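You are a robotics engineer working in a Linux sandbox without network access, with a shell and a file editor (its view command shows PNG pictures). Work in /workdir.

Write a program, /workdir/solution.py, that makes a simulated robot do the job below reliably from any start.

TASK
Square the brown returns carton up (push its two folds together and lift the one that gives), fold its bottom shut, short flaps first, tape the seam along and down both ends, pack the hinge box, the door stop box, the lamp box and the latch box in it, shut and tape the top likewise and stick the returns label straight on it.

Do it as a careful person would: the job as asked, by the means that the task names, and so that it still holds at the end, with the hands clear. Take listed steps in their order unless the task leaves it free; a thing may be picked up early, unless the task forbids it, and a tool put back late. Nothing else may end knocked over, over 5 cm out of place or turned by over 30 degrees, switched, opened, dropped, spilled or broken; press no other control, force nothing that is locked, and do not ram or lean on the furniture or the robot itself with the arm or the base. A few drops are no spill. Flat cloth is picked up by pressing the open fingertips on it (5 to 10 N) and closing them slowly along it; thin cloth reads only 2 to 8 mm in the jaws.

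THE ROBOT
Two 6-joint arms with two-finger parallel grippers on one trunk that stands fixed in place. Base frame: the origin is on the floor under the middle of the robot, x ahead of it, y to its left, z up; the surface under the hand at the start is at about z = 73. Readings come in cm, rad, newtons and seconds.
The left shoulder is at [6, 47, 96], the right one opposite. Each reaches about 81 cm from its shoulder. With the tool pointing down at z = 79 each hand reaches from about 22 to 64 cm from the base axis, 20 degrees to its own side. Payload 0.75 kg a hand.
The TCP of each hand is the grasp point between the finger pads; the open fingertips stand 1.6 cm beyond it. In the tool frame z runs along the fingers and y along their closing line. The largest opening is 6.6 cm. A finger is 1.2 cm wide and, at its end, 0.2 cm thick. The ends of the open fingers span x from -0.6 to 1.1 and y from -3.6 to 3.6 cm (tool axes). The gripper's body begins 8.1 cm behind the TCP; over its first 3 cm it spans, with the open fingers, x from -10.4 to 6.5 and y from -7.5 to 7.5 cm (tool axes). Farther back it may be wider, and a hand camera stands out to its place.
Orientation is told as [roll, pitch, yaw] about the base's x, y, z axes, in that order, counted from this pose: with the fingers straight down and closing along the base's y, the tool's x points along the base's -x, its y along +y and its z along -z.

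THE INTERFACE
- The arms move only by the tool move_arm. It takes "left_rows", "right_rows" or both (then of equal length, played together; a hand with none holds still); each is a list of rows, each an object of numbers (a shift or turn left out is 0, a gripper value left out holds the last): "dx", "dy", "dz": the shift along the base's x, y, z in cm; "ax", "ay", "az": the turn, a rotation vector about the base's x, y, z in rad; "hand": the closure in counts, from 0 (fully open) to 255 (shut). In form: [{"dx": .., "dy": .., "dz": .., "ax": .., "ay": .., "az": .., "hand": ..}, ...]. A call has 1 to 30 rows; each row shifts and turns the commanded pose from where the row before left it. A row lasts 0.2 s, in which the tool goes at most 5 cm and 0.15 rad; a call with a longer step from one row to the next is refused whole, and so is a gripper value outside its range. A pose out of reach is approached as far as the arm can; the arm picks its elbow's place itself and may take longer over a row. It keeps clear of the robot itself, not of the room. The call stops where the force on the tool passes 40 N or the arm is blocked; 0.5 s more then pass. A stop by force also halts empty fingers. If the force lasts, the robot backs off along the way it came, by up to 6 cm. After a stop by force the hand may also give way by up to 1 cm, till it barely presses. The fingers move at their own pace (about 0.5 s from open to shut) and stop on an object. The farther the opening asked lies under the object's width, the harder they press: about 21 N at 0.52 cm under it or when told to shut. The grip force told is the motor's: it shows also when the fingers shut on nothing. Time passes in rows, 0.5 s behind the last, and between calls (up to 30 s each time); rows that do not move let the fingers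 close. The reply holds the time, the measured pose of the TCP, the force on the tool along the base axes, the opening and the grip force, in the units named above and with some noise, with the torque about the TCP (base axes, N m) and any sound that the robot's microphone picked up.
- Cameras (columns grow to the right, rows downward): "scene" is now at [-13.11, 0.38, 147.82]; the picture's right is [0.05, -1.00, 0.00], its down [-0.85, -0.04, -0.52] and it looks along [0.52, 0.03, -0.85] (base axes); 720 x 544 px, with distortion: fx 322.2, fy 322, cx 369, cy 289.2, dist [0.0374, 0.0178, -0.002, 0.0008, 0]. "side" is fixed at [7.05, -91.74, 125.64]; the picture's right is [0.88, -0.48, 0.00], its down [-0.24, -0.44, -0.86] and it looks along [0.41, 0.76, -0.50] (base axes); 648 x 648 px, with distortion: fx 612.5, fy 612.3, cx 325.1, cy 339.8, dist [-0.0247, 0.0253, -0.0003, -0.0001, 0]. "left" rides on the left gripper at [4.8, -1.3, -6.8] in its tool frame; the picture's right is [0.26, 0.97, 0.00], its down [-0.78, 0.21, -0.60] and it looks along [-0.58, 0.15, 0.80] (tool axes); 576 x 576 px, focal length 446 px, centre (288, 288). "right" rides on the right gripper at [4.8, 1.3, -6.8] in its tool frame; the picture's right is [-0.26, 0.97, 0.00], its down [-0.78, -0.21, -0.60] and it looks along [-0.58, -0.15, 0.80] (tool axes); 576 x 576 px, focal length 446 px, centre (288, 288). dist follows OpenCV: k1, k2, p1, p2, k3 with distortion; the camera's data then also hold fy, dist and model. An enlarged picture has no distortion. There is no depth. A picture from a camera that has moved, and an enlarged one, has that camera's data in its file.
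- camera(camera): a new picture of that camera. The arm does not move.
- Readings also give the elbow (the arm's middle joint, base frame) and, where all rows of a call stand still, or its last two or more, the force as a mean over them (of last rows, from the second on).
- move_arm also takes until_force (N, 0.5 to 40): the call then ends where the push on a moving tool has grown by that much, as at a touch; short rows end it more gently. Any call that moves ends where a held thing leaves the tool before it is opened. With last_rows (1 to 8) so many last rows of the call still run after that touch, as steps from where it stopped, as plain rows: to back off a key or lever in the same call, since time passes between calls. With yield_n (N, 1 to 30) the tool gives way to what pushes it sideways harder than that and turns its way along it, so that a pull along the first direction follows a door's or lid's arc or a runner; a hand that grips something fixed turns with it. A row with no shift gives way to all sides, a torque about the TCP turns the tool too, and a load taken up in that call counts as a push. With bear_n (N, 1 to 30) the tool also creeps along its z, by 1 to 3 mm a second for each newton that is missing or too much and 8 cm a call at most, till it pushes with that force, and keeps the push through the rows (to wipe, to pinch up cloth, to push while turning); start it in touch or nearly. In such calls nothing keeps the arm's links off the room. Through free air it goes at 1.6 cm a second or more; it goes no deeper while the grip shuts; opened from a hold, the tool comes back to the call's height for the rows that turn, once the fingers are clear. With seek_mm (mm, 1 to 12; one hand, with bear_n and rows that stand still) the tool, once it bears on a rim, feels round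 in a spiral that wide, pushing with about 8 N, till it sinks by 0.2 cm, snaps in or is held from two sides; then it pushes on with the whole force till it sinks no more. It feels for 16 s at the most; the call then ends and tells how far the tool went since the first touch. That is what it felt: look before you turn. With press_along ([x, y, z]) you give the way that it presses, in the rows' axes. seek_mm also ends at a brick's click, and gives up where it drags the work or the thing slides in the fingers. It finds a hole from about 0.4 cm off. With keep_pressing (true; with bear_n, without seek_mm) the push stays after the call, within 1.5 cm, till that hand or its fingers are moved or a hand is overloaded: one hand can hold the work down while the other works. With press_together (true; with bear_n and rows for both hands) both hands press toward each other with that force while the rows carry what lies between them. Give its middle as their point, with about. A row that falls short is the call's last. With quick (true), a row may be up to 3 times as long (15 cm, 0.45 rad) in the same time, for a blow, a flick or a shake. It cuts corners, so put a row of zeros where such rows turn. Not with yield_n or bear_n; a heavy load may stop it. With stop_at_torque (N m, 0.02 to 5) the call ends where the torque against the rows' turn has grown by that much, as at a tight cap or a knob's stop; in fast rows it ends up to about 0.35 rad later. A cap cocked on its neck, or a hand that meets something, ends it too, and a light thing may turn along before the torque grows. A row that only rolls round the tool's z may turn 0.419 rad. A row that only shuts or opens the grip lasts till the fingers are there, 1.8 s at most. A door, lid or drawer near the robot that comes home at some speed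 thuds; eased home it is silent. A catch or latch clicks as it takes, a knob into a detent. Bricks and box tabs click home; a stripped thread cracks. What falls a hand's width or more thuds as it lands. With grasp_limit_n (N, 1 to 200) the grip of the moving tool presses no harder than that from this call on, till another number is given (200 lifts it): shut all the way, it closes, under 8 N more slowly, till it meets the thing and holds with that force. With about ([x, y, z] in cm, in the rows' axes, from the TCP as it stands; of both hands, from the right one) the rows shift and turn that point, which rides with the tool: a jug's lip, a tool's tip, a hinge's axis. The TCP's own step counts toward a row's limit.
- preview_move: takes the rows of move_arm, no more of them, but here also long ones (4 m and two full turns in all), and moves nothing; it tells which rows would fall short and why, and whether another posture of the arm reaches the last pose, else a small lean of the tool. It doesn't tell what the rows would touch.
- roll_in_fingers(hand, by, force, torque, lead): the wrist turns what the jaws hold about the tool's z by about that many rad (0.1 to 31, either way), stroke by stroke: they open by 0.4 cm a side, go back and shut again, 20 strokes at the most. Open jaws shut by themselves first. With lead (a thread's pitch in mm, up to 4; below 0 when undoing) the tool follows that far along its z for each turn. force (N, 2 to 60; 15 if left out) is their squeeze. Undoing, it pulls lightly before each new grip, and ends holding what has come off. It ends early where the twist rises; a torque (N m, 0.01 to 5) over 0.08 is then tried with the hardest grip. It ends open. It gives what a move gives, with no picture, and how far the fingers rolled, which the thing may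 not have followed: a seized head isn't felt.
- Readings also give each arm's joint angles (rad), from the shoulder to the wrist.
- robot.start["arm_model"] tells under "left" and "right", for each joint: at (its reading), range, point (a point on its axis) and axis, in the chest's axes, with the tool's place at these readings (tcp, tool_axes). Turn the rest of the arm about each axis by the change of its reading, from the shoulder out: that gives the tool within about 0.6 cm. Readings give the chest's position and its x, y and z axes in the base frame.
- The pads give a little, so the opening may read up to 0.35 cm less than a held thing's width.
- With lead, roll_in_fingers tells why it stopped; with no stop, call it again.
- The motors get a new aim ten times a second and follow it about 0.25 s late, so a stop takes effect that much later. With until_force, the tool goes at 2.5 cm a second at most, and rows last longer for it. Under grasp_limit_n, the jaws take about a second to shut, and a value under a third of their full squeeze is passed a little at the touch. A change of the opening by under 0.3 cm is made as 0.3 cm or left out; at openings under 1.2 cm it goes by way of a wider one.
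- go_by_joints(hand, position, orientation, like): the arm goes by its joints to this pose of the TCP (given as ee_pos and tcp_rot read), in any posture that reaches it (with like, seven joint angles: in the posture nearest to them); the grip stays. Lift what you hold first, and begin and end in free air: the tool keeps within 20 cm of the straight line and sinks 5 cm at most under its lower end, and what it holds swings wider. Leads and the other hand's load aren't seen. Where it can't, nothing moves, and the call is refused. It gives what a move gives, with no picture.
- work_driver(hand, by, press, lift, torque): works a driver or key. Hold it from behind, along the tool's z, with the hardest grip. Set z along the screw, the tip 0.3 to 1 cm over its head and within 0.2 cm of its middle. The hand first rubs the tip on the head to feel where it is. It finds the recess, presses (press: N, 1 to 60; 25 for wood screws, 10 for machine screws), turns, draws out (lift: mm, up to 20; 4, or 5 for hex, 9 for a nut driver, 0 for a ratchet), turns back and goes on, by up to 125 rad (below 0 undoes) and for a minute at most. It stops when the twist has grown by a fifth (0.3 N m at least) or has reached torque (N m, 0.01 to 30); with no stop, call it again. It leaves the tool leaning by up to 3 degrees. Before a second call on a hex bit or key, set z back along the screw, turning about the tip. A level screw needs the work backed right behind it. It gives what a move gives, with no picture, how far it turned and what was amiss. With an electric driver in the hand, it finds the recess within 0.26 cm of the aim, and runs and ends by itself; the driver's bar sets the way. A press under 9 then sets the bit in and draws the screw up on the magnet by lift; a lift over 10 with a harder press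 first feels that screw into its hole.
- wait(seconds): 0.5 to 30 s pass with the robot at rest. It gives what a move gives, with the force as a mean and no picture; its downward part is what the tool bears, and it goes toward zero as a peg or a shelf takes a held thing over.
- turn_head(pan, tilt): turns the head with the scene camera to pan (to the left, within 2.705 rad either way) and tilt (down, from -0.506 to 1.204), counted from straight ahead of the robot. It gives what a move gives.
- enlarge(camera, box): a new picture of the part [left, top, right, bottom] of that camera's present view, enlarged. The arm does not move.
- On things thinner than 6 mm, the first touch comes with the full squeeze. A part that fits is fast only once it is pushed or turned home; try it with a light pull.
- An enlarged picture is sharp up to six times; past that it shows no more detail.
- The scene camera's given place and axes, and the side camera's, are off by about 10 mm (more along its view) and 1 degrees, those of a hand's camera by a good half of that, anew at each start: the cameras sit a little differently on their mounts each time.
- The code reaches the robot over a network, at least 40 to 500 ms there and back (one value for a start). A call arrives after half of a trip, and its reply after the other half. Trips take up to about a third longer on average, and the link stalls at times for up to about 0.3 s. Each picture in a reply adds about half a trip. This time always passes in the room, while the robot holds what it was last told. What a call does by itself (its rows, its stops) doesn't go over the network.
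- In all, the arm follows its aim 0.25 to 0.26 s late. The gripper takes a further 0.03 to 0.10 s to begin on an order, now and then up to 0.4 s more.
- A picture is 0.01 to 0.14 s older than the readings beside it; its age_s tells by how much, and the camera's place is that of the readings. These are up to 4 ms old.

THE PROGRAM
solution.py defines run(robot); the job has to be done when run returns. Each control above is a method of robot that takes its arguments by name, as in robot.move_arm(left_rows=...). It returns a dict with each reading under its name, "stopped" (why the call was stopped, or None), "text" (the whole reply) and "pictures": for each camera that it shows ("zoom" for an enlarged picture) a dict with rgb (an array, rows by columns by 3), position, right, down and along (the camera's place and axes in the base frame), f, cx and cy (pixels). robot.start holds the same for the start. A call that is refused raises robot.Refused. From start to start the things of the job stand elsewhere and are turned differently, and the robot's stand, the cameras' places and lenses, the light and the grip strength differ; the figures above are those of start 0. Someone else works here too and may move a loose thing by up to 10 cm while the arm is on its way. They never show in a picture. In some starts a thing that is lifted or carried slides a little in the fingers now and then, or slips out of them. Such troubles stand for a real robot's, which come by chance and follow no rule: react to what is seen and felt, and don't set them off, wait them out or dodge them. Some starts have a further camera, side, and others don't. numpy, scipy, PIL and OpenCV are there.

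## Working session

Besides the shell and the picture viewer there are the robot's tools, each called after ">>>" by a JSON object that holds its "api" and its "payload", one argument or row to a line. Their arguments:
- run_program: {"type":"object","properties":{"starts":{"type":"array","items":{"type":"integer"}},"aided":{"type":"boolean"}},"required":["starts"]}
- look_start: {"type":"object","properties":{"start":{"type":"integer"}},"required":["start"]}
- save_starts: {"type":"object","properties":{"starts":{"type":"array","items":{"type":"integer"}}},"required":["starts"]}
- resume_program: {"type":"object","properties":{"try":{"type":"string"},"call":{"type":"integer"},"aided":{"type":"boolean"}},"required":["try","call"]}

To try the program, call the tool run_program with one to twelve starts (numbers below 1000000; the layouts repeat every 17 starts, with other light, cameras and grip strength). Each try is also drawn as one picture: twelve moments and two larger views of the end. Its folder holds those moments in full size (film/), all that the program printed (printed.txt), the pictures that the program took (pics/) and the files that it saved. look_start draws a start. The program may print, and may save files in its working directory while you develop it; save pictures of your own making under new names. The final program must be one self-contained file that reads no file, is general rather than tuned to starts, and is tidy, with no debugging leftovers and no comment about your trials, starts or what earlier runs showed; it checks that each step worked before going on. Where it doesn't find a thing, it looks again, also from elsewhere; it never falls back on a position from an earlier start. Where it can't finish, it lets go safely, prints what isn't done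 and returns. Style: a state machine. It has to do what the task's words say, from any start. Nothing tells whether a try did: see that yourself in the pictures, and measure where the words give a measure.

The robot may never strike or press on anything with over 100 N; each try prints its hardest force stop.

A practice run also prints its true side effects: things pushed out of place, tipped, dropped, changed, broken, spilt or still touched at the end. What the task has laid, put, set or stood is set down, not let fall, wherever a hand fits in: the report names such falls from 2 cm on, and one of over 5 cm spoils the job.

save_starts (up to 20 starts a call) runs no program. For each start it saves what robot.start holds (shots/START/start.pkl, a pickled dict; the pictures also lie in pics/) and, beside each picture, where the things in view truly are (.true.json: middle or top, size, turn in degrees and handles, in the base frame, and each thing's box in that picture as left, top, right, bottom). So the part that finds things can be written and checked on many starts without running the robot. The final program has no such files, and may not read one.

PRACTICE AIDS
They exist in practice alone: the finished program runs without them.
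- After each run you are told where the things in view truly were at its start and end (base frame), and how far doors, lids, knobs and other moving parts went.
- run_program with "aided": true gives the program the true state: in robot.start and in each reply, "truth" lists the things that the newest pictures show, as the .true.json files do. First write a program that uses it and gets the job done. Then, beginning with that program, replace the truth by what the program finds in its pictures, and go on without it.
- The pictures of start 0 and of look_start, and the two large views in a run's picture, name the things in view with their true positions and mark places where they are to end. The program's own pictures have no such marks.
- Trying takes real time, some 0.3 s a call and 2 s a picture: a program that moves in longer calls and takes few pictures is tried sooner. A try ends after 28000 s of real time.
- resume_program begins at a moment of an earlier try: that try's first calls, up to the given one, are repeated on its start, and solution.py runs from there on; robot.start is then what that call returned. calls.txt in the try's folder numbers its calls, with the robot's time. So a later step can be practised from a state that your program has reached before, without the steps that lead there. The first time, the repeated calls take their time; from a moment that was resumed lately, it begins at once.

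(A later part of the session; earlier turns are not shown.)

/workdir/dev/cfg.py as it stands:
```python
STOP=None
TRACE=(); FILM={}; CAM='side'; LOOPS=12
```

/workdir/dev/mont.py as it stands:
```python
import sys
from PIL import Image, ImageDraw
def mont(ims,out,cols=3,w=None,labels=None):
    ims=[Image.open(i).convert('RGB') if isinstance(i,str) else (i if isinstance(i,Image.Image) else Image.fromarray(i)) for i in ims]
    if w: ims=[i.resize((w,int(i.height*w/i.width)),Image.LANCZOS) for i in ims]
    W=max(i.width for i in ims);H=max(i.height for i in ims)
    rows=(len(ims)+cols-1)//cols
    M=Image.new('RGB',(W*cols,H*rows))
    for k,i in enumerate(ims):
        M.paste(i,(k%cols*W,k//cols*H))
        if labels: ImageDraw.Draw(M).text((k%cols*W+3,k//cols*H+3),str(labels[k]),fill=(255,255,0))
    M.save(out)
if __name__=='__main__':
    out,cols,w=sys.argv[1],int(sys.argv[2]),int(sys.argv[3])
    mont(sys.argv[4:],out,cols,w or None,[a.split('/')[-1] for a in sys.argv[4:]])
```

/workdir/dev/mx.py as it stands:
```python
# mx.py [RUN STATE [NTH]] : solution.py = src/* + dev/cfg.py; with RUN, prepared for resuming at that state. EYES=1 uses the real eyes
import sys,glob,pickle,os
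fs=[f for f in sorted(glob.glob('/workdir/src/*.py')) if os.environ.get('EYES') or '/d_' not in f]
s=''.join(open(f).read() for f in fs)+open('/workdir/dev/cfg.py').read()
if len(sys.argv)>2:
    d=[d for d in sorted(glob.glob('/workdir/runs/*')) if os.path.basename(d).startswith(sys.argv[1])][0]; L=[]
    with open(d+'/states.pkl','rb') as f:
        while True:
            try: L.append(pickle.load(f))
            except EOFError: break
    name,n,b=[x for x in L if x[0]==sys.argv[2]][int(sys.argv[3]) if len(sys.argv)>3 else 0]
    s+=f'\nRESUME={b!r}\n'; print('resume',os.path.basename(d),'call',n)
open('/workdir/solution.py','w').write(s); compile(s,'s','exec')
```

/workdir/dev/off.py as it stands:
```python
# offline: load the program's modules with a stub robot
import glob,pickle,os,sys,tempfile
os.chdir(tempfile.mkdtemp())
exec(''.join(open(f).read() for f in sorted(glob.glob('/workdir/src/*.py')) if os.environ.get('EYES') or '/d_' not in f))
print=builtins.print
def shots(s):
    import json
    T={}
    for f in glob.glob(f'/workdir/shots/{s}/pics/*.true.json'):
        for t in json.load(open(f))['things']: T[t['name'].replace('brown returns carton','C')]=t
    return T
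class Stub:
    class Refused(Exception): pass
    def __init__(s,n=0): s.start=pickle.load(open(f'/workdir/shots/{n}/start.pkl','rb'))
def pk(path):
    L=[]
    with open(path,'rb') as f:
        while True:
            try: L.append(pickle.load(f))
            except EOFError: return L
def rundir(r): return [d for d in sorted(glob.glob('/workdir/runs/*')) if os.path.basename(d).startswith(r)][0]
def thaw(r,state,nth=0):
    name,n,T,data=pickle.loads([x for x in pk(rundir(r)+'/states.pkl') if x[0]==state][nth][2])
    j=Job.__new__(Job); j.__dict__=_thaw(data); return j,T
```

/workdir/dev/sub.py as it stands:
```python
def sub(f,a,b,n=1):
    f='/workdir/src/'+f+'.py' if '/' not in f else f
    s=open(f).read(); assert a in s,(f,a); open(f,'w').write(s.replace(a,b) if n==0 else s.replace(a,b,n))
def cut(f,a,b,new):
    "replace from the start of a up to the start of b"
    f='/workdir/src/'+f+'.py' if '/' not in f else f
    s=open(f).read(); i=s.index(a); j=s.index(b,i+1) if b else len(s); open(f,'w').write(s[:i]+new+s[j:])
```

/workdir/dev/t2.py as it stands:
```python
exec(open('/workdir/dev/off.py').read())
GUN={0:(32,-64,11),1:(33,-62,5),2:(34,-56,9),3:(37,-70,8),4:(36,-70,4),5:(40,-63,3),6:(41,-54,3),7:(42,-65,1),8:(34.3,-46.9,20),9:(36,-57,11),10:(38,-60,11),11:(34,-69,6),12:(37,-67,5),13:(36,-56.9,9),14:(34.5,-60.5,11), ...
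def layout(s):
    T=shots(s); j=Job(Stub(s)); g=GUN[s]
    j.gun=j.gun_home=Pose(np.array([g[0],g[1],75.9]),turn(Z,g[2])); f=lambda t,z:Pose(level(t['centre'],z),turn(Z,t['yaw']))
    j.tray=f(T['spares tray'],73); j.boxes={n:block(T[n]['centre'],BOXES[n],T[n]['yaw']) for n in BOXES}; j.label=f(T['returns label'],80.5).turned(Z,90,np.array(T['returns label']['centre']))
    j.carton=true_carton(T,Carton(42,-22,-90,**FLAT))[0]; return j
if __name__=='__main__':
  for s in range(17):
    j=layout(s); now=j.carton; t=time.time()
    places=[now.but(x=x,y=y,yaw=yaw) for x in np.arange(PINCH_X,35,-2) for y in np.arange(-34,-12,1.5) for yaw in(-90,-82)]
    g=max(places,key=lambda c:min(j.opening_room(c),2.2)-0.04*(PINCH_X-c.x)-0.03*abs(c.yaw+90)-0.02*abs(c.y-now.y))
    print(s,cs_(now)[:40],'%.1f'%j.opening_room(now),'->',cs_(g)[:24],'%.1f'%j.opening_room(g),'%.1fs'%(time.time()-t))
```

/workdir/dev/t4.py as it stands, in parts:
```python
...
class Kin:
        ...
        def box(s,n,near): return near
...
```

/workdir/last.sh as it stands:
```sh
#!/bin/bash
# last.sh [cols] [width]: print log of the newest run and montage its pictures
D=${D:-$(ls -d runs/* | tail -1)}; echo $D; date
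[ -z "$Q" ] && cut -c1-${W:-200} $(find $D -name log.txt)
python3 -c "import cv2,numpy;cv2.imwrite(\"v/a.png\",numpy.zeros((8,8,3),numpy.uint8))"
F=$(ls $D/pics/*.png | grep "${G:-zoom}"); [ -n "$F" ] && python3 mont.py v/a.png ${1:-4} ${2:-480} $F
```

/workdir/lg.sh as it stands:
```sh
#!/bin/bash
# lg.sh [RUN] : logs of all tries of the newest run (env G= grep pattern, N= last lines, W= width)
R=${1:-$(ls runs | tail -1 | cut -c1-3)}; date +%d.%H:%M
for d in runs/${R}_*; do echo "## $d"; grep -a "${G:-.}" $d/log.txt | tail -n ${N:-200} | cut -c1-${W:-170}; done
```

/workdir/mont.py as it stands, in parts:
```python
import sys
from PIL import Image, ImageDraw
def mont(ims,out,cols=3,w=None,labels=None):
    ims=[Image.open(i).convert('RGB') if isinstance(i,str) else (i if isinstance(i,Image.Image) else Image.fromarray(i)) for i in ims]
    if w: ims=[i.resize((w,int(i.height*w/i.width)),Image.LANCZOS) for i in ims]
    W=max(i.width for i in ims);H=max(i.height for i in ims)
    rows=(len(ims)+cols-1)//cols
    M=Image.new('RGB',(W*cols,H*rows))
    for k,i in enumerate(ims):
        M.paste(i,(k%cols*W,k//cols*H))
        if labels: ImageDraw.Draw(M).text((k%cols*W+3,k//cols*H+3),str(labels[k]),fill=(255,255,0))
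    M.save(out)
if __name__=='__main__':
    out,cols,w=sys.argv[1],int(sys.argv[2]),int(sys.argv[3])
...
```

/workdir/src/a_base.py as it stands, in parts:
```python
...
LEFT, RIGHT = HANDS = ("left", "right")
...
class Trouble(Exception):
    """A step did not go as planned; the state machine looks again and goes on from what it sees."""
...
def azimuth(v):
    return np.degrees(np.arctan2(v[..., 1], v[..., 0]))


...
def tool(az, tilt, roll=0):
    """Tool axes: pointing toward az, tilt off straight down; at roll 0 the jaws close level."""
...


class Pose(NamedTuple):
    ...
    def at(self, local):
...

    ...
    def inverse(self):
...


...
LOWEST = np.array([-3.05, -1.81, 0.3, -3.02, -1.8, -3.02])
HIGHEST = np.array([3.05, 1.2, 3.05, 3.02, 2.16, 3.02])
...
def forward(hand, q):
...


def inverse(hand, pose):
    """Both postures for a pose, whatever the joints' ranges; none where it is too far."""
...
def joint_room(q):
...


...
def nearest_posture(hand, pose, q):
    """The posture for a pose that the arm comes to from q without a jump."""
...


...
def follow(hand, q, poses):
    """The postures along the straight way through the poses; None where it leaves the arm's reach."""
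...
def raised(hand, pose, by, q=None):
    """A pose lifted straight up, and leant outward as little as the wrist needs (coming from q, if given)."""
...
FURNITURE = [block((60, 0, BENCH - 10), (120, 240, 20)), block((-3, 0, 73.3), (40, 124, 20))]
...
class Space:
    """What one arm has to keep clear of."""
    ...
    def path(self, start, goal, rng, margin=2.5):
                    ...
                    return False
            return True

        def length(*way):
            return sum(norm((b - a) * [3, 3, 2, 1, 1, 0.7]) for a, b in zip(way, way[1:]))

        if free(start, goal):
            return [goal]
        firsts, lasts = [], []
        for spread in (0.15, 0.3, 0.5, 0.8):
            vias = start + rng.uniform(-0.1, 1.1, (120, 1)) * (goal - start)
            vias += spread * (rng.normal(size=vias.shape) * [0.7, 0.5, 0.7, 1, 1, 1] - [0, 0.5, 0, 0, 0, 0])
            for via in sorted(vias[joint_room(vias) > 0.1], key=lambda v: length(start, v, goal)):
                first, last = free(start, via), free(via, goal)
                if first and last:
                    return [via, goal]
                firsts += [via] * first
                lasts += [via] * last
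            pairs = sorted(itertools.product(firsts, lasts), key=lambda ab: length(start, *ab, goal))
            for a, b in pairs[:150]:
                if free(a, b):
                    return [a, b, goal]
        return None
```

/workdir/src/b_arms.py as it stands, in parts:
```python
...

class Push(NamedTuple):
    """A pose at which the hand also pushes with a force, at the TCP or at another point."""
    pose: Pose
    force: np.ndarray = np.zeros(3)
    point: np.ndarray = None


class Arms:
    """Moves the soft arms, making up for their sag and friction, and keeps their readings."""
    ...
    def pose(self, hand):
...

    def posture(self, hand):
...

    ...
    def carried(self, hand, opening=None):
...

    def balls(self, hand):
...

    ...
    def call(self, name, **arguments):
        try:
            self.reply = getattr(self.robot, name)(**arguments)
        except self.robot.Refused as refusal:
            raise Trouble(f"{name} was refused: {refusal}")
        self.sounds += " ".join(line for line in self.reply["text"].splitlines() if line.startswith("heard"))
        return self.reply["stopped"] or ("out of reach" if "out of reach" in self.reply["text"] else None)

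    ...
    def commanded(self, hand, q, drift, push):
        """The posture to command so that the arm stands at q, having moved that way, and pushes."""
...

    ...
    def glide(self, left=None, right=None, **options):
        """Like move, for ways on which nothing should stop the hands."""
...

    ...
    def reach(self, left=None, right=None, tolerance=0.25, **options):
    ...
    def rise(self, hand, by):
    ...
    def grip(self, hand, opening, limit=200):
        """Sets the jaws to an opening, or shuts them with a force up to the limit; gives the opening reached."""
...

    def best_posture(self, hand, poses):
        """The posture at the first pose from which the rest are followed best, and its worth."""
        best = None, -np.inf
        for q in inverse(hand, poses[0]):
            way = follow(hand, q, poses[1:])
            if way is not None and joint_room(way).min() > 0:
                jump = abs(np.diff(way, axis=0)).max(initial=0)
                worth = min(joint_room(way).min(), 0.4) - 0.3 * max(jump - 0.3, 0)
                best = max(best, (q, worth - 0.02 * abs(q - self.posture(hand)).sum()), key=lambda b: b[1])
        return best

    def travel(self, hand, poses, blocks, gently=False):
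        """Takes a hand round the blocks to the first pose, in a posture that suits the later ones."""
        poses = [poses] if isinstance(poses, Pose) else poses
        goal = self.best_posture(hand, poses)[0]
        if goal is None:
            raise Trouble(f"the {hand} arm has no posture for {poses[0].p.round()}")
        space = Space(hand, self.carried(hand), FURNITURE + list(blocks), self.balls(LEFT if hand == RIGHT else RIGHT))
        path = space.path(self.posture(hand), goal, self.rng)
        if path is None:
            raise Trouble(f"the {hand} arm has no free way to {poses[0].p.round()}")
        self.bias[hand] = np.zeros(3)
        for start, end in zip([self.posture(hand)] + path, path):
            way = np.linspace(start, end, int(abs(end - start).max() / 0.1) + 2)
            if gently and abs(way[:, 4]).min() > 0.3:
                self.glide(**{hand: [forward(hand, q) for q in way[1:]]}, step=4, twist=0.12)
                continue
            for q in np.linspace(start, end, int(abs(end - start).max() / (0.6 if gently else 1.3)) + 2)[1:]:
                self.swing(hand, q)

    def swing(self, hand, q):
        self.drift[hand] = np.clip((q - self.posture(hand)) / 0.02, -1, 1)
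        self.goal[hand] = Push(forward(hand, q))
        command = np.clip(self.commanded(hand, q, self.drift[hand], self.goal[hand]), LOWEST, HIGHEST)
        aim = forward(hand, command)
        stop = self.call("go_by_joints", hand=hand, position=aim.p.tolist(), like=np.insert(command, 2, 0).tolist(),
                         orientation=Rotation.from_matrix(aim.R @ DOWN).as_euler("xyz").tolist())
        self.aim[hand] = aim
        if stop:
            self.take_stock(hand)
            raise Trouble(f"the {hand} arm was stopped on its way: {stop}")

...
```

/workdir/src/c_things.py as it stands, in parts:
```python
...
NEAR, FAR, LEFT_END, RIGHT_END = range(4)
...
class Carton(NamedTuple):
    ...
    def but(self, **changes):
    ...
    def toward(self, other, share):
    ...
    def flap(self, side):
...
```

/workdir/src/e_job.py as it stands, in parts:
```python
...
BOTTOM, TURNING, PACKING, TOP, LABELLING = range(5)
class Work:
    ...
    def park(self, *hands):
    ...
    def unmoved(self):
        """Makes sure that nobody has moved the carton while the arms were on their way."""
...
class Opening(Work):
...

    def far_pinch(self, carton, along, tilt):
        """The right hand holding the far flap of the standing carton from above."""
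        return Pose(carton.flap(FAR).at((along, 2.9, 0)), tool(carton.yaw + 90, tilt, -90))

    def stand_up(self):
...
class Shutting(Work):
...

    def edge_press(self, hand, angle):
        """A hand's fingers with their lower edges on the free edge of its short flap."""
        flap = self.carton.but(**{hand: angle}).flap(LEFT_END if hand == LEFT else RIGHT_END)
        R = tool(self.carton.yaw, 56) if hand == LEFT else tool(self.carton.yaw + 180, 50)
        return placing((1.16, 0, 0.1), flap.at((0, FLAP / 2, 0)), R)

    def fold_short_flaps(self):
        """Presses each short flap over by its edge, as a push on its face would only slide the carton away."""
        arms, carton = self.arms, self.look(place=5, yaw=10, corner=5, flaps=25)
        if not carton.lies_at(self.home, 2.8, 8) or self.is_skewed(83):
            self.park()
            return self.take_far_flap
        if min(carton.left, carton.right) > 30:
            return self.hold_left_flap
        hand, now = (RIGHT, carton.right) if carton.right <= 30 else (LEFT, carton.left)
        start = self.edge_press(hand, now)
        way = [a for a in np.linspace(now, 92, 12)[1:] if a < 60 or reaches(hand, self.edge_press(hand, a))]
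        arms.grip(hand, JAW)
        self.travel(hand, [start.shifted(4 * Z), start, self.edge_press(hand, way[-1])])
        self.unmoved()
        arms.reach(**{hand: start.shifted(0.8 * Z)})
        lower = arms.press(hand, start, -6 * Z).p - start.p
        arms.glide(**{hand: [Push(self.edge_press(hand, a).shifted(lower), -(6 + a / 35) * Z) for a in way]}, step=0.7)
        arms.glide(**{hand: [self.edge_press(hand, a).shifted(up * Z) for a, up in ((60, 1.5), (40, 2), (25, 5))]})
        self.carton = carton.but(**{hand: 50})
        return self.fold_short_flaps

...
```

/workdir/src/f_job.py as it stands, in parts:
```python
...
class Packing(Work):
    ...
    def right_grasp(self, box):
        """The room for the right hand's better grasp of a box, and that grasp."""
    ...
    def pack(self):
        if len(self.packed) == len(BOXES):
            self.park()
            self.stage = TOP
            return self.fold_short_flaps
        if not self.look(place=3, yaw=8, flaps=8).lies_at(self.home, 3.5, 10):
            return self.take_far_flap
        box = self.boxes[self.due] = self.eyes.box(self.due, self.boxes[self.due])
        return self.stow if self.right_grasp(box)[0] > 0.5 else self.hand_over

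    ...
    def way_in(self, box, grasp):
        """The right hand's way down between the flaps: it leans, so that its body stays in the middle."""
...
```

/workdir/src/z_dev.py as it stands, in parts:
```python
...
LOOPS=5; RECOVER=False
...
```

```bash
cd /workdir && cat > /tmp/t.py <<'EOF'
exec(open('/workdir/dev/off.py').read())
np.set_printoptions(precision=2)
for n in range(3):
    j,T=thaw('084','stow',n); box=j.boxes[j.due]; g=j.right_grasp(box)[1]; w=j.way_in(box,g)
    print(j.due,box.pose.p,azimuth(box.pose.R[:,0]))
    for q in inverse(RIGHT,g): print(' grasp',q,joint_room(q))
    for q in inverse(RIGHT,w[0]):
        f=follow(RIGHT,q,w[1:]); print(' above',q,joint_room(q),None if f is None else (f[-1],joint_room(f).min()))
EOF
python3 /tmp/t.py; grep -n "go_by" runs/084_start14/calls.txt | tail -5 | cut -c1-330; cat dev/t4.py
```

```text
hinge box [34.2  0.3 74.5] -62.0
 grasp [ 1.01  0.93  1.13  0.09  1.05 -1.1 ] 0.27313826701590094
 grasp [ 1.01  0.93  1.13 -3.05 -1.05  2.05] -0.03403074728962041
 above [ 0.49 -0.03  1.93  0.12  0.97 -1.69] 1.1245801687582722 (array([ 0.49,  0.4 ,  2.2 ,  0.36,  0.29, -1.97]), np.float64(0.8049439208588678))
 above [ 0.49 -0.03  1.93 -3.02 -0.97  1.46] -9.16298973590024e-05 (array([ 0.49,  0.4 ,  2.2 , -2.78, -0.29,  1.17]), np.float64(-9.16298973590024e-05))
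door stop box [34.6  0.7 75. ] -111.00000000000001
 grasp [ 1.    0.75  1.59  0.3   0.34 -0.47] 0.45141037493823544
 grasp [ 1.    0.75  1.59 -2.84 -0.34  2.67] 0.17663644136466194
 above [ 0.48  0.01  1.96  0.6   1.02 -1.98] 1.0370796721696007 (array([ 0.48,  0.47,  2.19,  1.17,  0.55, -2.74]), np.float64(0.27900027790802673))
 above [ 0.48  0.01  1.96 -2.54 -1.02  1.16] 0.4823750012065964 (array([ 0.48,  0.47,  2.19, -1.98, -0.55,  0.4 ]), np.float64(0.4823750012065964))
lamp box [34.3  0.5 75.9] -63.0
 grasp [ 0.88  0.83  1.34  0.61  0.86 -1.55] 0.36662487448351
 grasp [ 0.88  0.83  1.34 -2.53 -0.86  1.6 ] 0.36662487448351
 above [ 0.49  0.15  1.72  0.47  1.58 -1.62] 0.5831887190165232 (array([ 0.49,  0.52,  1.98,  0.56,  1.03, -1.94]), np.float64(0.5831887190165232))
 above [ 0.49  0.15  1.72 -2.67 -1.58  1.52] 0.22318871901652315 (array([ 0.49,  0.52,  1.98, -2.58, -1.03,  1.2 ]), np.float64(0.22318871901652315))
420:420 565.2 s go_by_joints
424:424 567.8 s go_by_joints
425:425 568.9 s go_by_joints
434:434 580.0 s go_by_joints
435:435 581.3 s go_by_joints
# offline dry run of the whole state machine on an ideal kinematic robot: finds reach and planning gaps in all layouts
exec(open('/workdir/dev/t2.py').read().split("if __name__")[0])
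class Kin:
    class Refused(Exception): pass
    def __init__(s,n):
        s.start=pickle.load(open(f'/workdir/shots/{n}/start.pkl','rb')); s.n=0; s.t=0
def dry(s,verbose=False,first='drag_flat',home=None):
    j=layout(s); a=j.arms; q={h:a.posture(h) for h in HANDS}; w={h:JAW for h in HANDS}; low=[99,'']; name=['']
    if home: j.home=home(j)
    a.pose=lambda h:forward(h,q[h]); a.posture=lambda h:q[h]; a.opening=lambda h:w[h]; a.heard=lambda:'rip'; a.wait=lambda *x:None
    def chk(h):
        r=Space(h,a.carried(h),FURNITURE+j.others('label',*( [j.due] if name[0] in('stow','hand_over') else []),*(['gun'] if 'gun' in name[0] else [])),a.balls(LEFT if h==RIGHT else RIGHT))
        g=r.gaps(q[h])[1]; g[:8,0]=9; g[len(hand_balls(h,1)):len(a.carried(h)),0]=9
        if name[0] in('stow','hand_over'): g[len(hand_balls(h,1)):len(a.carried(h))]=9
        if g.min()<low[0]: low[:]=g.min(),f'{h[0]} ball{np.unravel_index(g.argmin(),g.shape)[0]} obst{np.unravel_index(g.argmin(),g.shape)[1]}/{g.shape[1]}'
        jr=joint_room(q[h])
        if jr<0 and abs(q[h][4])>.35: print('      joint',name[0],h,q[h].round(2).tolist())
    def send(aims,grip,options):
        for i in range(len(next(iter(aims.values())))):
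            for h in aims:
                n=nearest_posture(h,aims[h][i],q[h])
                if n is None: raise Trouble(f'{h} out of reach {aims[h][i].p}')
                q[h]=n
            for h in aims: chk(h)
        for h in aims: q[h]=nearest_posture(h,a.goal[h].pose,q[h])
    def swing(h,x): q[h]=x; a.goal[h]=Push(forward(h,x))
    def grip(h,o,limit=200):
        w[h]=o if o else 2*j.boxes[j.due].half[1] if limit<100 else 2 if name[0]=='fetch_gun' else .3; return w[h]
    def carry(frames,f):
        rel={h:frames[0].inverse()@a.pose(h) for h in HANDS}
        for h in HANDS: a.goal[h]=Push(frames[-1]@rel[h])
        send({h:[F@rel[h] for F in frames] for h in HANDS},{},{})
    a.send,a.swing,a.grip,a.carry_between=send,swing,grip,carry
    class E:
        def carton(s,g,**d): return g.but(corner=91) if name[0]=='square_up' and g.corner>80 else g.but(left=105,right=max(g.right,55)) if name[0]=='crease_right_flap' else g
        def gun(s,n): return n
        def held_gun(s,g): return g
        def box(s,n,near): return near
        def label(s,n): return n
        def __getattr__(s,n): return lambda *a,**k: True
    j.eyes=E()
    for h in HANDS: swing(h,a.best_posture(h,[PARK[h]])[0])
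    state=getattr(j,first); t0=time.time(); out=[]
    while state:
        name[0]=state.__name__; low[:]=99,''; t=time.time()
        try: state=state()
        except Trouble as e: out.append(f'{name[0]} FAILS: {e}'); state=None
        if verbose or low[0]<0 or time.time()-t>8: out.append(f'{name[0]} {low[0]:.1f} {low[1]} {time.time()-t:.0f}s')
    print(s,f'{time.time()-t0:.0f}s',' | '.join(out),flush=True)
if __name__=='__main__':
    for s in map(int,sys.argv[1:]): dry(s,os.environ.get('V'))
```

```bash
cd /workdir && cat > /tmp/p.py <<'EOF'
exec(open('/workdir/dev/sub.py').read())
sub('a_base','''        firsts, lasts = [], []
        for spread in (0.15, 0.3, 0.5, 0.8):
            vias = start + rng.uniform(-0.1, 1.1, (120, 1)) * (goal - start)
            vias += spread * (rng.normal(size=vias.shape) * [0.7, 0.5, 0.7, 1, 1, 1] - [0, 0.5, 0, 0, 0, 0])
            for via in''','''        firsts, lasts = [], []
        lifted = [nearest_posture(self.hand, raised(self.hand, forward(self.hand, q), by, q), q)
                  for q in (start, goal) for by in (6, 12, 18)]
        for spread in (0.12, 0.25, 0.45, 0.8):
            vias = start + rng.uniform(-0.1, 1.1, (120, 1)) * (goal - start)
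            vias += spread * (rng.normal(size=vias.shape) * [0.7, 0.5, 0.7, 1, 1, 1] - [0, 0.5, 0, 0, 0, 0])
            vias = np.array([q for q in lifted if q is not None and spread < 0.2] + list(vias))
            if start[4] * goal[4] > 0:
                vias = vias[vias[:, 4] * np.sign(goal[4]) > min(0.35, abs(start[4]), abs(goal[4]))]
            for via in''')
cut('b_arms','    def travel(self','    def swing(self','''    def travel(self, hand, poses, blocks, gently=False):
        """Takes a hand round the blocks to the first pose, in a posture that suits the later ones."""
        poses = [poses] if isinstance(poses, Pose) else poses
        goal = self.best_posture(hand, poses, gently)[0]
        if goal is None:
            raise Trouble(f"the {hand} arm has no posture for {poses[0].p.round()}")
        space = Space(hand, self.carried(hand), FURNITURE + list(blocks), self.balls(LEFT if hand == RIGHT else RIGHT))
        self.bias[hand] = np.zeros(3)
        for margin in (2.5, 1.2, 4):
            path = space.path(self.posture(hand), goal, self.rng, margin)
            try:
                if path is not None:
                    return self.pass_through(hand, path, gently)
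            except Refusal:
                continue
        raise Trouble(f"the {hand} arm has no free way to {poses[0].p.round()}")

    def pass_through(self, hand, path, gently):
        for start, end in zip([self.posture(hand)] + path, path):
            way = np.linspace(start, end, int(abs(end - start).max() / 0.1) + 2)
            if gently and abs(way[:, 4]).min() > 0.2:
                self.glide(**{hand: [forward(hand, q) for q in way[1:]]}, step=4, twist=0.12)
                continue
            for q in np.linspace(start, end, int(abs(end - start).max() / (0.6 if gently else 1.3)) + 2)[1:]:
                self.swing(hand, q)

''')
sub('b_arms','''        self.drift[hand] = np.clip((q - self.posture(hand)) / 0.02, -1, 1)
        self.goal[hand] = Push(forward(hand, q))
        command = np.clip(self.commanded(hand, q, self.drift[hand], self.goal[hand]), LOWEST, HIGHEST)''','''        drift, goal = np.clip((q - self.posture(hand)) / 0.02, -1, 1), Push(forward(hand, q))
        command = np.clip(self.commanded(hand, q, drift, goal), LOWEST, HIGHEST)''')
sub('b_arms','''        self.aim[hand] = aim
        if stop:''','''        self.aim[hand], self.goal[hand], self.drift[hand] = aim, goal, drift
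        if stop:''')
sub('b_arms','raise Trouble(f"{name} was refused: {refusal}")','raise Refusal(f"{name} was refused: {refusal}")')
sub('b_arms','''class Push(''','''class Refusal(Trouble):
    """The robot has refused a call, and nothing has moved."""


class Push(''')
sub('b_arms','def best_posture(self, hand, poses):','def best_posture(self, hand, poses, gently=False):')
sub('b_arms','worth - 0.02 * abs(q','worth - (0.06 if gently else 0.02) * abs(q')
EOF
python3 /tmp/p.py; python3 dev/mx.py 084 stow 2
```

```text
resume 084_start14 call 422
```

>>> {"api": "resume_program", "payload": {
  "try": "084_start14",
  "call": 422,
  "aided": true
}}

```text
start 14: the program ran to its end; ended at 697 s after 91 calls; force stops 1, the hardest at 47 N; side effects: none; picture: runs/085_start14/film.png
truly, at the start (base frame, cm): brown returns carton middle [42.0, -11.8, 73.2], turned -90.0 degrees; hinge box middle [32.9, 24.1, 74.9], turned -95.0 degrees; brown returns carton inside top [37.5, -11.8, 81.8], turned -90.0 degrees; door stop box middle [31.9, 13.9, 75.4], turned -95.0 degrees; lamp box middle [40.7, 23.3, 76.3], turned -95.0 degrees; latch box middle [39.9, 13.1, 75.1], turned -95.0 degrees; returns label middle [51.9, 15.7, 80.5], turned -90.0 degrees; brown returns carton left bottom flap middle [33.0, -8.3, 73.9], turned to 0.0 degrees (shut 90.0, open 0.0); brown returns carton front bottom flap middle [32.6, -11.8, 73.2], turned to 0.0 degrees (shut 90.0, open 0.0); brown returns carton left wall middle [42.0, -8.3, 73.9], turned to 2.0 degrees (shut 90.0, open 0.0); brown returns carton back bottom flap middle [32.6, -28.8, 74.2], turned to 0.0 degrees (shut 90.0, open 0.0); brown returns carton back wall middle [42.0, -28.8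, 74.2], turned to 178.0 degrees (shut 90.0, open 0.0); brown returns carton left top flap middle [51.0, -8.3, 73.9], turned to 0.0 degrees (shut 90.0, open 0.0); brown returns carton front top flap middle [51.4, -11.8, 73.2], turned to 0.0 degrees (shut 90.0, open 0.0); brown returns carton right bottom flap middle [33.0, -32.3, 73.5], turned to -0.0 degrees (shut 90.0, open 0.0); spares tray middle [36.4, 18.5, 73.6], turned -95.0 degrees
truly, at the end (base frame, cm): brown returns carton middle [46.0, -17.9, 78.2], turned -58.0 degrees; hinge box middle [41.5, -21.3, 75.0], turned -59.0 degrees; brown returns carton inside top [38.6, -22.5, 73.8], turned -58.0 degrees; door stop box middle [38.1, -15.3, 75.7], turned -58.0 degrees; lamp box middle [32.4, -18.8, 76.6], turned -59.0 degrees; returns label middle [51.9, 15.7, 80.5], turned -90.0 degrees; brown returns carton right top flap middle [45.1, -32.7, 87.2], turned to 1.4 degrees (shut 90.0, open 0.0); brown returns carton back top flap middle [31.6, -27.0, 87.6], turned to 5.1 degrees (shut 90.0, open 0.0); brown returns carton front top flap middle [46.3, -17.7, 87.6], turned to -4.5 degrees (shut 90.0, open 0.0); brown returns carton right wall middle [45.1, -32.8, 78.2], turned to 89.7 degrees (shut 90.0, open 0.0); brown returns carton back wall middle [31.3, -27.2, 78.2], turned to 90.3 degrees (shut 90.0, open 0.0); brown returns carton right bottom flap middle [42.8, -29.2, 73.6], turned to 89.8 degrees (shut 90.0, open 0.0); brown returns carton front bottom flap middle [42.3, -20.2, 73.2], turned to 90.1 degrees (shut 90.0, open 0.0); brown returns carton back bottom flap middle [35.0, -24.9, 73.2], turned to 90.1 degrees (shut 90.0, open 0.0); brown returns carton left top flap middle [32.1, -12.1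, 87.2], turned to -1.3 degrees (shut 90.0, open 0.0); brown returns carton left wall middle [32.1, -12.2, 78.2], turned to 89.7 degrees (shut 90.0, open 0.0)
truly, parts that move: brown returns carton left bottom flap turns from 90 (shut) to 0 (open) degrees: 0 at the start, 0 to 89.9 on the way, 89.8 at the end; brown returns carton front bottom flap turns from 90 (shut) to 0 (open) degrees: 0 at the start, 0 to 90.2 on the way, 90.1 at the end; brown returns carton left wall turns from 90 (shut) to 0 (open) degrees: 2 at the start, 2 to 89.7 on the way, 89.7 at the end; brown returns carton back bottom flap turns from 90 (shut) to 0 (open) degrees: 0 at the start, 0 to 90.2 on the way, 90.1 at the end; brown returns carton back wall turns from 90 (shut) to 0 (open) degrees: 178 at the start, 90.3 to 178 on the way, 90.3 at the end; brown returns carton left top flap turns from 90 (shut) to 0 (open) degrees: 0 at the start, -1.3 to 0 on the way, -1.3 at the end; brown returns carton front top flap turns from 90 (shut) to 0 (open) degrees: 0 at the start, -11.1 to 0 on the way, -4.5 at the end; brown returns carton right bottom flap turns from 90 (shut) to 0 (open) degrees: -0 at the start, -0 to 89.9 on the way, 89.8 at the end
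```

```bash
cd /workdir && ./lg.sh | uniq -f2
```

```text
30.06:30
== stow n=422 t=565.4
    carton n=437 (35.9,-28.0) yaw -59 roll -0 th 90.3 N5 F-8 L-1 R1 | 90 90 90 90 up 0.0
== pack n=443 t=600.1
    carton n=444 (36.2,-27.8) yaw -59 roll -0 th 90.3 N5 F-8 L-1 R1 | 90 90 90 90 up 0.0
== hand_over n=445 t=600.1
== pack n=464 t=630.9
    carton n=465 (36.2,-27.8) yaw -59 roll -0 th 90.3 N5 F-8 L-1 R1 | 90 90 90 90 up 0.0
== stow n=466 t=630.9
    carton n=480 (36.2,-27.8) yaw -59 roll 0 th 90.3 N5 F-8 L-1 R1 | 90 90 90 90 up 0.0
== pack n=490 t=670.7
== fold_short_flaps n=491 t=672.5
    carton n=492 (36.3,-27.7) yaw -59 roll 0 th 90.3 N5 F-8 L-1 R1 | 90 90 90 90 up 0.0
== take_far_flap n=492 t=672.5
    carton n=495 (36.3,-27.7) yaw -59 roll 0 th 90.3 N5 F-8 L-1 R1 | 90 90 90 90 up 0.0
== pinch_far_flap n=496 t=676.7
== square_up n=497 t=677.6
    carton n=501 (38.6,-22.5) yaw -58 roll -0 th 90.3 N5 F-4 L-1 R1 | 90 90 90 90 up 0.0
== fold_short_flaps n=503 t=687.0
    carton n=504 (38.7,-22.5) yaw -58 roll 0 th 90.3 N5 F-4 L-1 R1 | 90 90 90 90 up 0.0
    carton n=508 (38.6,-22.5) yaw -58 roll -0 th 90.3 N5 F-4 L-1 R1 | 90 90 90 90 up 0.0
   ! 511 697.0 ['stopped in row 15 (right hand): the force on the tool passed its limit at 47 N (the readings are from after the stop); the commanded pose is now the meas
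FAILED                                           ~~~~~^^
  File "solution.py", line 1085, in fold_short_flaps
    arms.glide(**{hand: [Push(self.edge_press(hand, a).shifted(lower), -(6 + a / 35) * Z) for a in way]}, step=0.7)
    ~~~~~~~~~~^^^^^^^^^^^^^^^^^^^^^^^^^^^^^^^^^^^^^^^^^^^^^^^^^^^^^^^^^^^^^^^^^^^^^^^^^^^^^^^^^^^^^^^^^^^^^^^^^^^^^
  File "solution.py", line 488, in glide
    raise Trouble(f"a move ended early: {stop}")
<run_path>.Trouble: a move ended early: stopped in row 15 (right hand): the force on the tool passed its limit at 47 N (the readings are from after the stop); the command
   n=513 t=697.0 l p[ 26.7  50.  100.9] err[ 0.3 -0.   0.1] P[0. 0. 0.] F[ 1.6 -0.5  0. ] w5.54
   n=513 t=697.0 r p[ 42.5 -28.6  90.4] err[0. 0. 0.] P[0. 0. 0.] F[-3.8  0.2  0.8] w6.59
```

```bash
cd /workdir && cat > dev/cfg.py <<'EOF'
STOP=lambda n,j:n=='hold_left_flap'
TRACE=('fold_short_flaps',); FILM={'fold_short_flaps':16}; CAM='side'; LOOPS=1
_g=Arms.glide
def _glide(s,left=None,right=None,**k):
    if isinstance(right,list) and len(right)>8:
        for w in right[:4]: _g(s,right=w,**k)
        raise Trouble('stop')
    _g(s,left,right,**k)
Arms.glide=_glide
EOF
python3 dev/mx.py 085 fold_short_flaps 1
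```

```text
resume 085_start14 call 503
```

>>> {"api": "resume_program", "payload": {
  "try": "085_start14",
  "call": 503,
  "aided": true
}}

```text
start 14: the program ran to its end; ended at 699 s after 21 calls; force stops 0; side effects: returns carton right top is still touched; picture: runs/086_start14/film.png
truly, at the start (base frame, cm): brown returns carton middle [42.0, -11.8, 73.2], turned -90.0 degrees; hinge box middle [32.9, 24.1, 74.9], turned -95.0 degrees; brown returns carton inside top [37.5, -11.8, 81.8], turned -90.0 degrees; door stop box middle [31.9, 13.9, 75.4], turned -95.0 degrees; lamp box middle [40.7, 23.3, 76.3], turned -95.0 degrees; latch box middle [39.9, 13.1, 75.1], turned -95.0 degrees; returns label middle [51.9, 15.7, 80.5], turned -90.0 degrees; brown returns carton left bottom flap middle [33.0, -8.3, 73.9], turned to 0.0 degrees (shut 90.0, open 0.0); brown returns carton front bottom flap middle [32.6, -11.8, 73.2], turned to 0.0 degrees (shut 90.0, open 0.0); brown returns carton left wall middle [42.0, -8.3, 73.9], turned to 2.0 degrees (shut 90.0, open 0.0); brown returns carton back bottom flap middle [32.6, -28.8, 74.2], turned to 0.0 degrees (shut 90.0, open 0.0); brown returns carton back wall middle [42.0, -28.8, 74.2], turned to 178.0 degrees (shut 90.0, open 0.0); brown returns carton left top flap middle [51.0, -8.3, 73.9], turned to 0.0 degrees (shut 90.0, open 0.0); brown returns carton front top flap middle [51.4, -11.8, 73.2], turned to 0.0 degrees (shut 90.0, open 0.0); brown returns carton right bottom flap middle [33.0, -32.3, 73.5], turned to -0.0 degrees (shut 90.0, open 0.0); spares tray middle [36.4, 18.5, 73.6], turned -95.0 degrees
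truly, at the end (base frame, cm): brown returns carton middle [46.0, -17.9, 78.2], turned -58.0 degrees; hinge box middle [41.5, -21.3, 75.0], turned -60.0 degrees; brown returns carton inside top [38.6, -22.5, 73.8], turned -58.0 degrees; door stop box middle [38.1, -15.3, 75.7], turned -58.0 degrees; lamp box middle [32.4, -18.8, 76.6], turned -59.0 degrees; returns label middle [51.9, 15.7, 80.5], turned -90.0 degrees; brown returns carton right top flap middle [45.1, -32.7, 87.2], turned to 2.0 degrees (shut 90.0, open 0.0); brown returns carton back top flap middle [31.6, -27.0, 87.6], turned to 5.1 degrees (shut 90.0, open 0.0); brown returns carton front top flap middle [46.3, -17.7, 87.6], turned to -4.5 degrees (shut 90.0, open 0.0); brown returns carton right wall middle [45.1, -32.8, 78.2], turned to 89.7 degrees (shut 90.0, open 0.0); brown returns carton back wall middle [31.3, -27.2, 78.2], turned to 90.3 degrees (shut 90.0, open 0.0); brown returns carton right bottom flap middle [42.8, -29.2, 73.5], turned to 89.8 degrees (shut 90.0, open 0.0); brown returns carton back bottom flap middle [35.0, -24.9, 73.2], turned to 90.1 degrees (shut 90.0, open 0.0); brown returns carton front bottom flap middle [42.3, -20.2, 73.2], turned to 90.1 degrees (shut 90.0, open 0.0); brown returns carton left top flap middle [32.1, -12.1, 87.2], turned to -1.3 degrees (shut 90.0, open 0.0); brown returns carton left wall middle [32.1, -12.2, 78.2], turned to 89.7 degrees (shut 90.0, open 0.0)
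truly, parts that move: brown returns carton left bottom flap turns from 90 (shut) to 0 (open) degrees: 0 at the start, 0 to 89.9 on the way, 89.8 at the end; brown returns carton front bottom flap turns from 90 (shut) to 0 (open) degrees: 0 at the start, 0 to 90.2 on the way, 90.1 at the end; brown returns carton left wall turns from 90 (shut) to 0 (open) degrees: 2 at the start, 2 to 89.7 on the way, 89.7 at the end; brown returns carton back bottom flap turns from 90 (shut) to 0 (open) degrees: 0 at the start, 0 to 90.2 on the way, 90.1 at the end; brown returns carton back wall turns from 90 (shut) to 0 (open) degrees: 178 at the start, 90.3 to 178 on the way, 90.3 at the end; brown returns carton left top flap turns from 90 (shut) to 0 (open) degrees: 0 at the start, -1.3 to 0 on the way, -1.3 at the end; brown returns carton front top flap turns from 90 (shut) to 0 (open) degrees: 0 at the start, -11.1 to 0 on the way, -4.5 at the end; brown returns carton right bottom flap turns from 90 (shut) to 0 (open) degrees: -0 at the start, -0 to 89.9 on the way, 89.8 at the end
```

```bash
cd /workdir && ./last.sh 4 480 | cut -c1-150
```

```text
runs/086_start14
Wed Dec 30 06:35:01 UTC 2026
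== fold_short_flaps n=503 t=687.0
    carton n=505 (38.7,-22.5) yaw -58 roll 0 th 90.3 N5 F-4 L-1 R1 | 90 90 90 90 up 0.0
      ~ (38.7,-22.5) yaw -58 roll 0 th 90.3 N5 F-4 L-1 R1 | 90 90 90 90 up 0.0
   n=508 t=688.7 r p[ 27.1 -54.  101. ] err[-0.1 -0.  -0. ] P[0. 0. 0.] F[ 3.4 -2.   1.4] w6.59
   n=509 t=690.4 r p[ 37.6 -44.5 100.6] err[-10.6  -9.5   0.4] P[0. 0. 0.] F[-5.8  1.4 -1.5] w6.59
   n=510 t=691.8 r p[ 44.5 -32.1  96.4] err[ -6.8 -12.4   4.2] P[0. 0. 0.] F[-8.4 -0.4 -0.9] w6.59
    carton n=511 (38.6,-22.5) yaw -58 roll -0 th 90.3 N5 F-4 L-1 R1 | 90 90 90 90 up 0.0
      ~ (38.6,-22.5) yaw -58 roll -0 th 90.3 N5 F-4 L-1 R1 | 90 90 90 90 up 0.0
   n=513 t=692.9 r p[ 44.8 -32.1  93.2] err[-0.1 -0.1 -0. ] P[0. 0. 0.] F[1.5 0.8 2.5] w6.59
      ~ (38.6,-22.5) yaw -58 roll -0 th 90.3 N5 F-4 L-1 R1 | 90 90 90 90 up 0.0
   n=515 t=694.0 r p[ 44.5 -32.2  92.3] err[ 0.2 -0.   0.1] P[-0. -0. -6.] F[ 0.8 -0.7  8.2] w6.59
      ~ (38.6,-22.5) yaw -58 roll -0 th 90.3 N5 F-4 L-1 R1 | 90 90 90 90 up 0.0
   n=517 t=695.3 r p[ 43.9 -31.2  91.8] err[0.2 0.  0.4] P[-0.  -0.  -6.3] F[ 8.  -0.1 -0.3] w6.59
      ~ (38.6,-22.5) yaw -58 roll -0 th 90.3 N5 F-4 L-1 R1 | 90 90 90 90 up 0.0
   n=519 t=696.4 r p[ 43.1 -30.2  91.2] err[0.3 0.1 0.7] P[-0.  -0.  -6.5] F[ 7.6  0.6 -1.4] w6.59
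      ~ (38.6,-22.5) yaw -58 roll -0 th 90.3 N5 F-4 L-1 R1 | 90 90 90 90 up 0.0
   n=521 t=697.5 r p[ 42.5 -29.3  90.7] err[0.3 0.1 0.8] P[-0.  -0.  -6.7] F[ 8.6  0.9 -1.9] w6.59
      ~ (38.6,-22.5) yaw -58 roll -0 th 90.3 N5 F-4 L-1 R2 | 90 90 90 90 up 0.0
   n=523 t=698.6 r p[ 42.2 -28.7  90.5] err[0.  0.4 0.4] P[-0. -0. -7.] F[ 5.7 -0.5 -0.8] w6.59
FAILED                                           ~~~~~^^
  File "solution.py", line 1085, in fold_short_flaps
    arms.glide(**{hand: [Push(self.edge_press(hand, a).shifted(lower), -(6 + a / 35) * Z) for a in way]}, step=0.7)
    ~~~~~~~~~~^^^^^^^^^^^^^^^^^^^^^^^^^^^^^^^^^^^^^^^^^^^^^^^^^^^^^^^^^^^^^^^^^^^^^^^^^^^^^^^^^^^^^^^^^^^^^^^^^^^^^
  File "solution.py", line 1789, in _glide
    raise Trouble('stop')
<run_path>.Trouble: stop

   n=524 t=698.6 l p[ 26.7  50.  100.9] err[0.3 0.  0.1] P[0. 0. 0.] F[ 1.1 -0.2 -0.5] w5.54
   n=524 t=698.6 r p[ 42.2 -28.7  90.5] err[0.  0.4 0.4] P[-0. -0. -7.] F[ 5.7 -0.5 -0.8] w6.59
```

View /workdir/v/a.png

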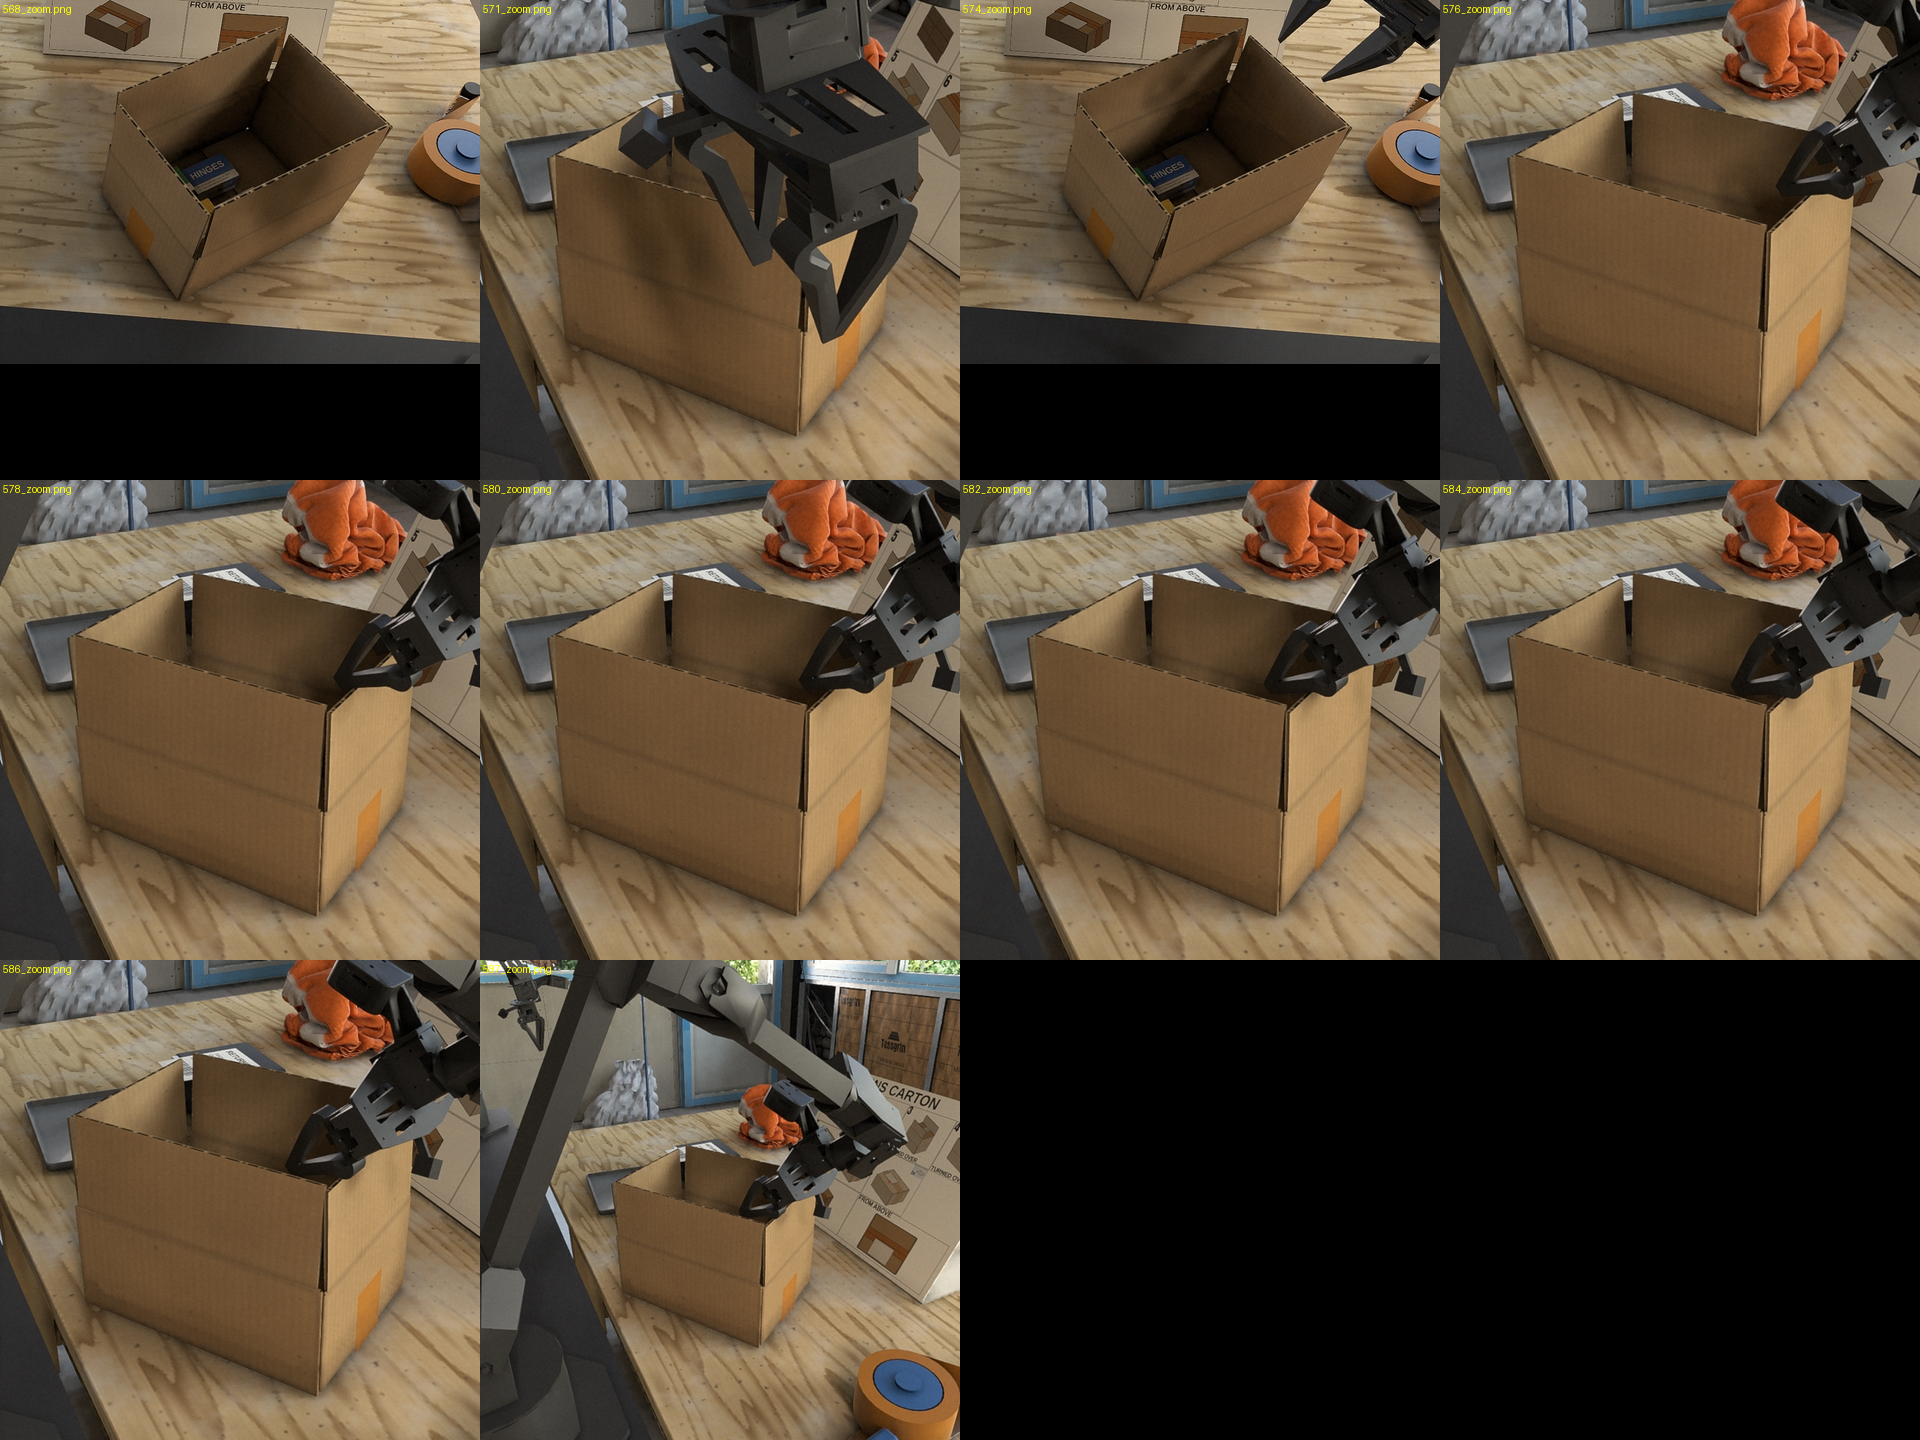

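```bash
cd /workdir && cat > /tmp/p.py <<'EOF'
exec(open('/workdir/dev/sub.py').read())
sub('e_job','''    def far_pinch(self, carton, along, tilt):
        """The right hand holding the far flap of the standing carton from above."""
        return Pose(carton.flap(FAR).at((along, 2.9, 0)), tool(carton.yaw + 90, tilt, -90))
''','''    def far_pinch(self, carton, along, tilt, side=FAR):
        """The right hand holding a long flap of the standing carton from above."""
        return Pose(carton.flap(side).at((along, 2.9, 0)), tool(carton.yaw + 90, tilt, -90))
''')
sub('e_job','far_pinch','flap_pinch',0)
sub('e_job','''    def edge_press(self''','''    def spread_flap(self):
        """Bends a long flap outward that leans in, where it bars the way of the boxes and of the short flaps."""
        arms, carton = self.arms, self.carton
        side, bent = (NEAR, carton.but(near=-12)) if carton.near > carton.far else (FAR, carton.but(far=-12))
        pinch, out = self.flap_pinch(carton, 0, 0, side), self.flap_pinch(bent, 0, 10 if side == NEAR else -4, side)
        arms.grip(RIGHT, 4)
        self.travel(RIGHT, [raised(RIGHT, pinch, 5), pinch, out])
        self.unmoved()
        arms.reach(right=pinch)
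        if arms.grip(RIGHT, 0) < 0.05:
            raise Trouble("the long flap is not in the fingers")
        arms.glide(right=[Push(pinch, -8 * Z), Push(out, -8 * Z)], step=0.4, rest=4)
        arms.grip(RIGHT, 4)
        arms.rise(RIGHT, 6)
        self.carton = bent.toward(carton, 0.4)
        self.park(RIGHT)
        return self.pack if self.stage == PACKING else self.fold_short_flaps

    def edge_press(self''')
sub('e_job','''        hand, now = (RIGHT, carton.right)''','''        if max(carton.near, carton.far) > 1.2:
            return self.spread_flap
        hand, now = (RIGHT, carton.right)''')
sub('e_job','''for a in way]}, step=0.7)''','''for a in way]},
                   step=0.7, until_force=25)''')
sub('f_job','''        box = self.boxes[self.due] = self.eyes''','''        if max(self.carton.near, self.carton.far) > 1.2:
            return self.spread_flap
        box = self.boxes[self.due] = self.eyes''')
EOF
python3 /tmp/p.py; cat > dev/cfg.py <<'EOF'
STOP=None
TRACE=(); FILM={}; CAM='side'; LOOPS=5
EOF
python3 dev/mx.py 085 fold_short_flaps 1
```

```text
resume 085_start14 call 503
```

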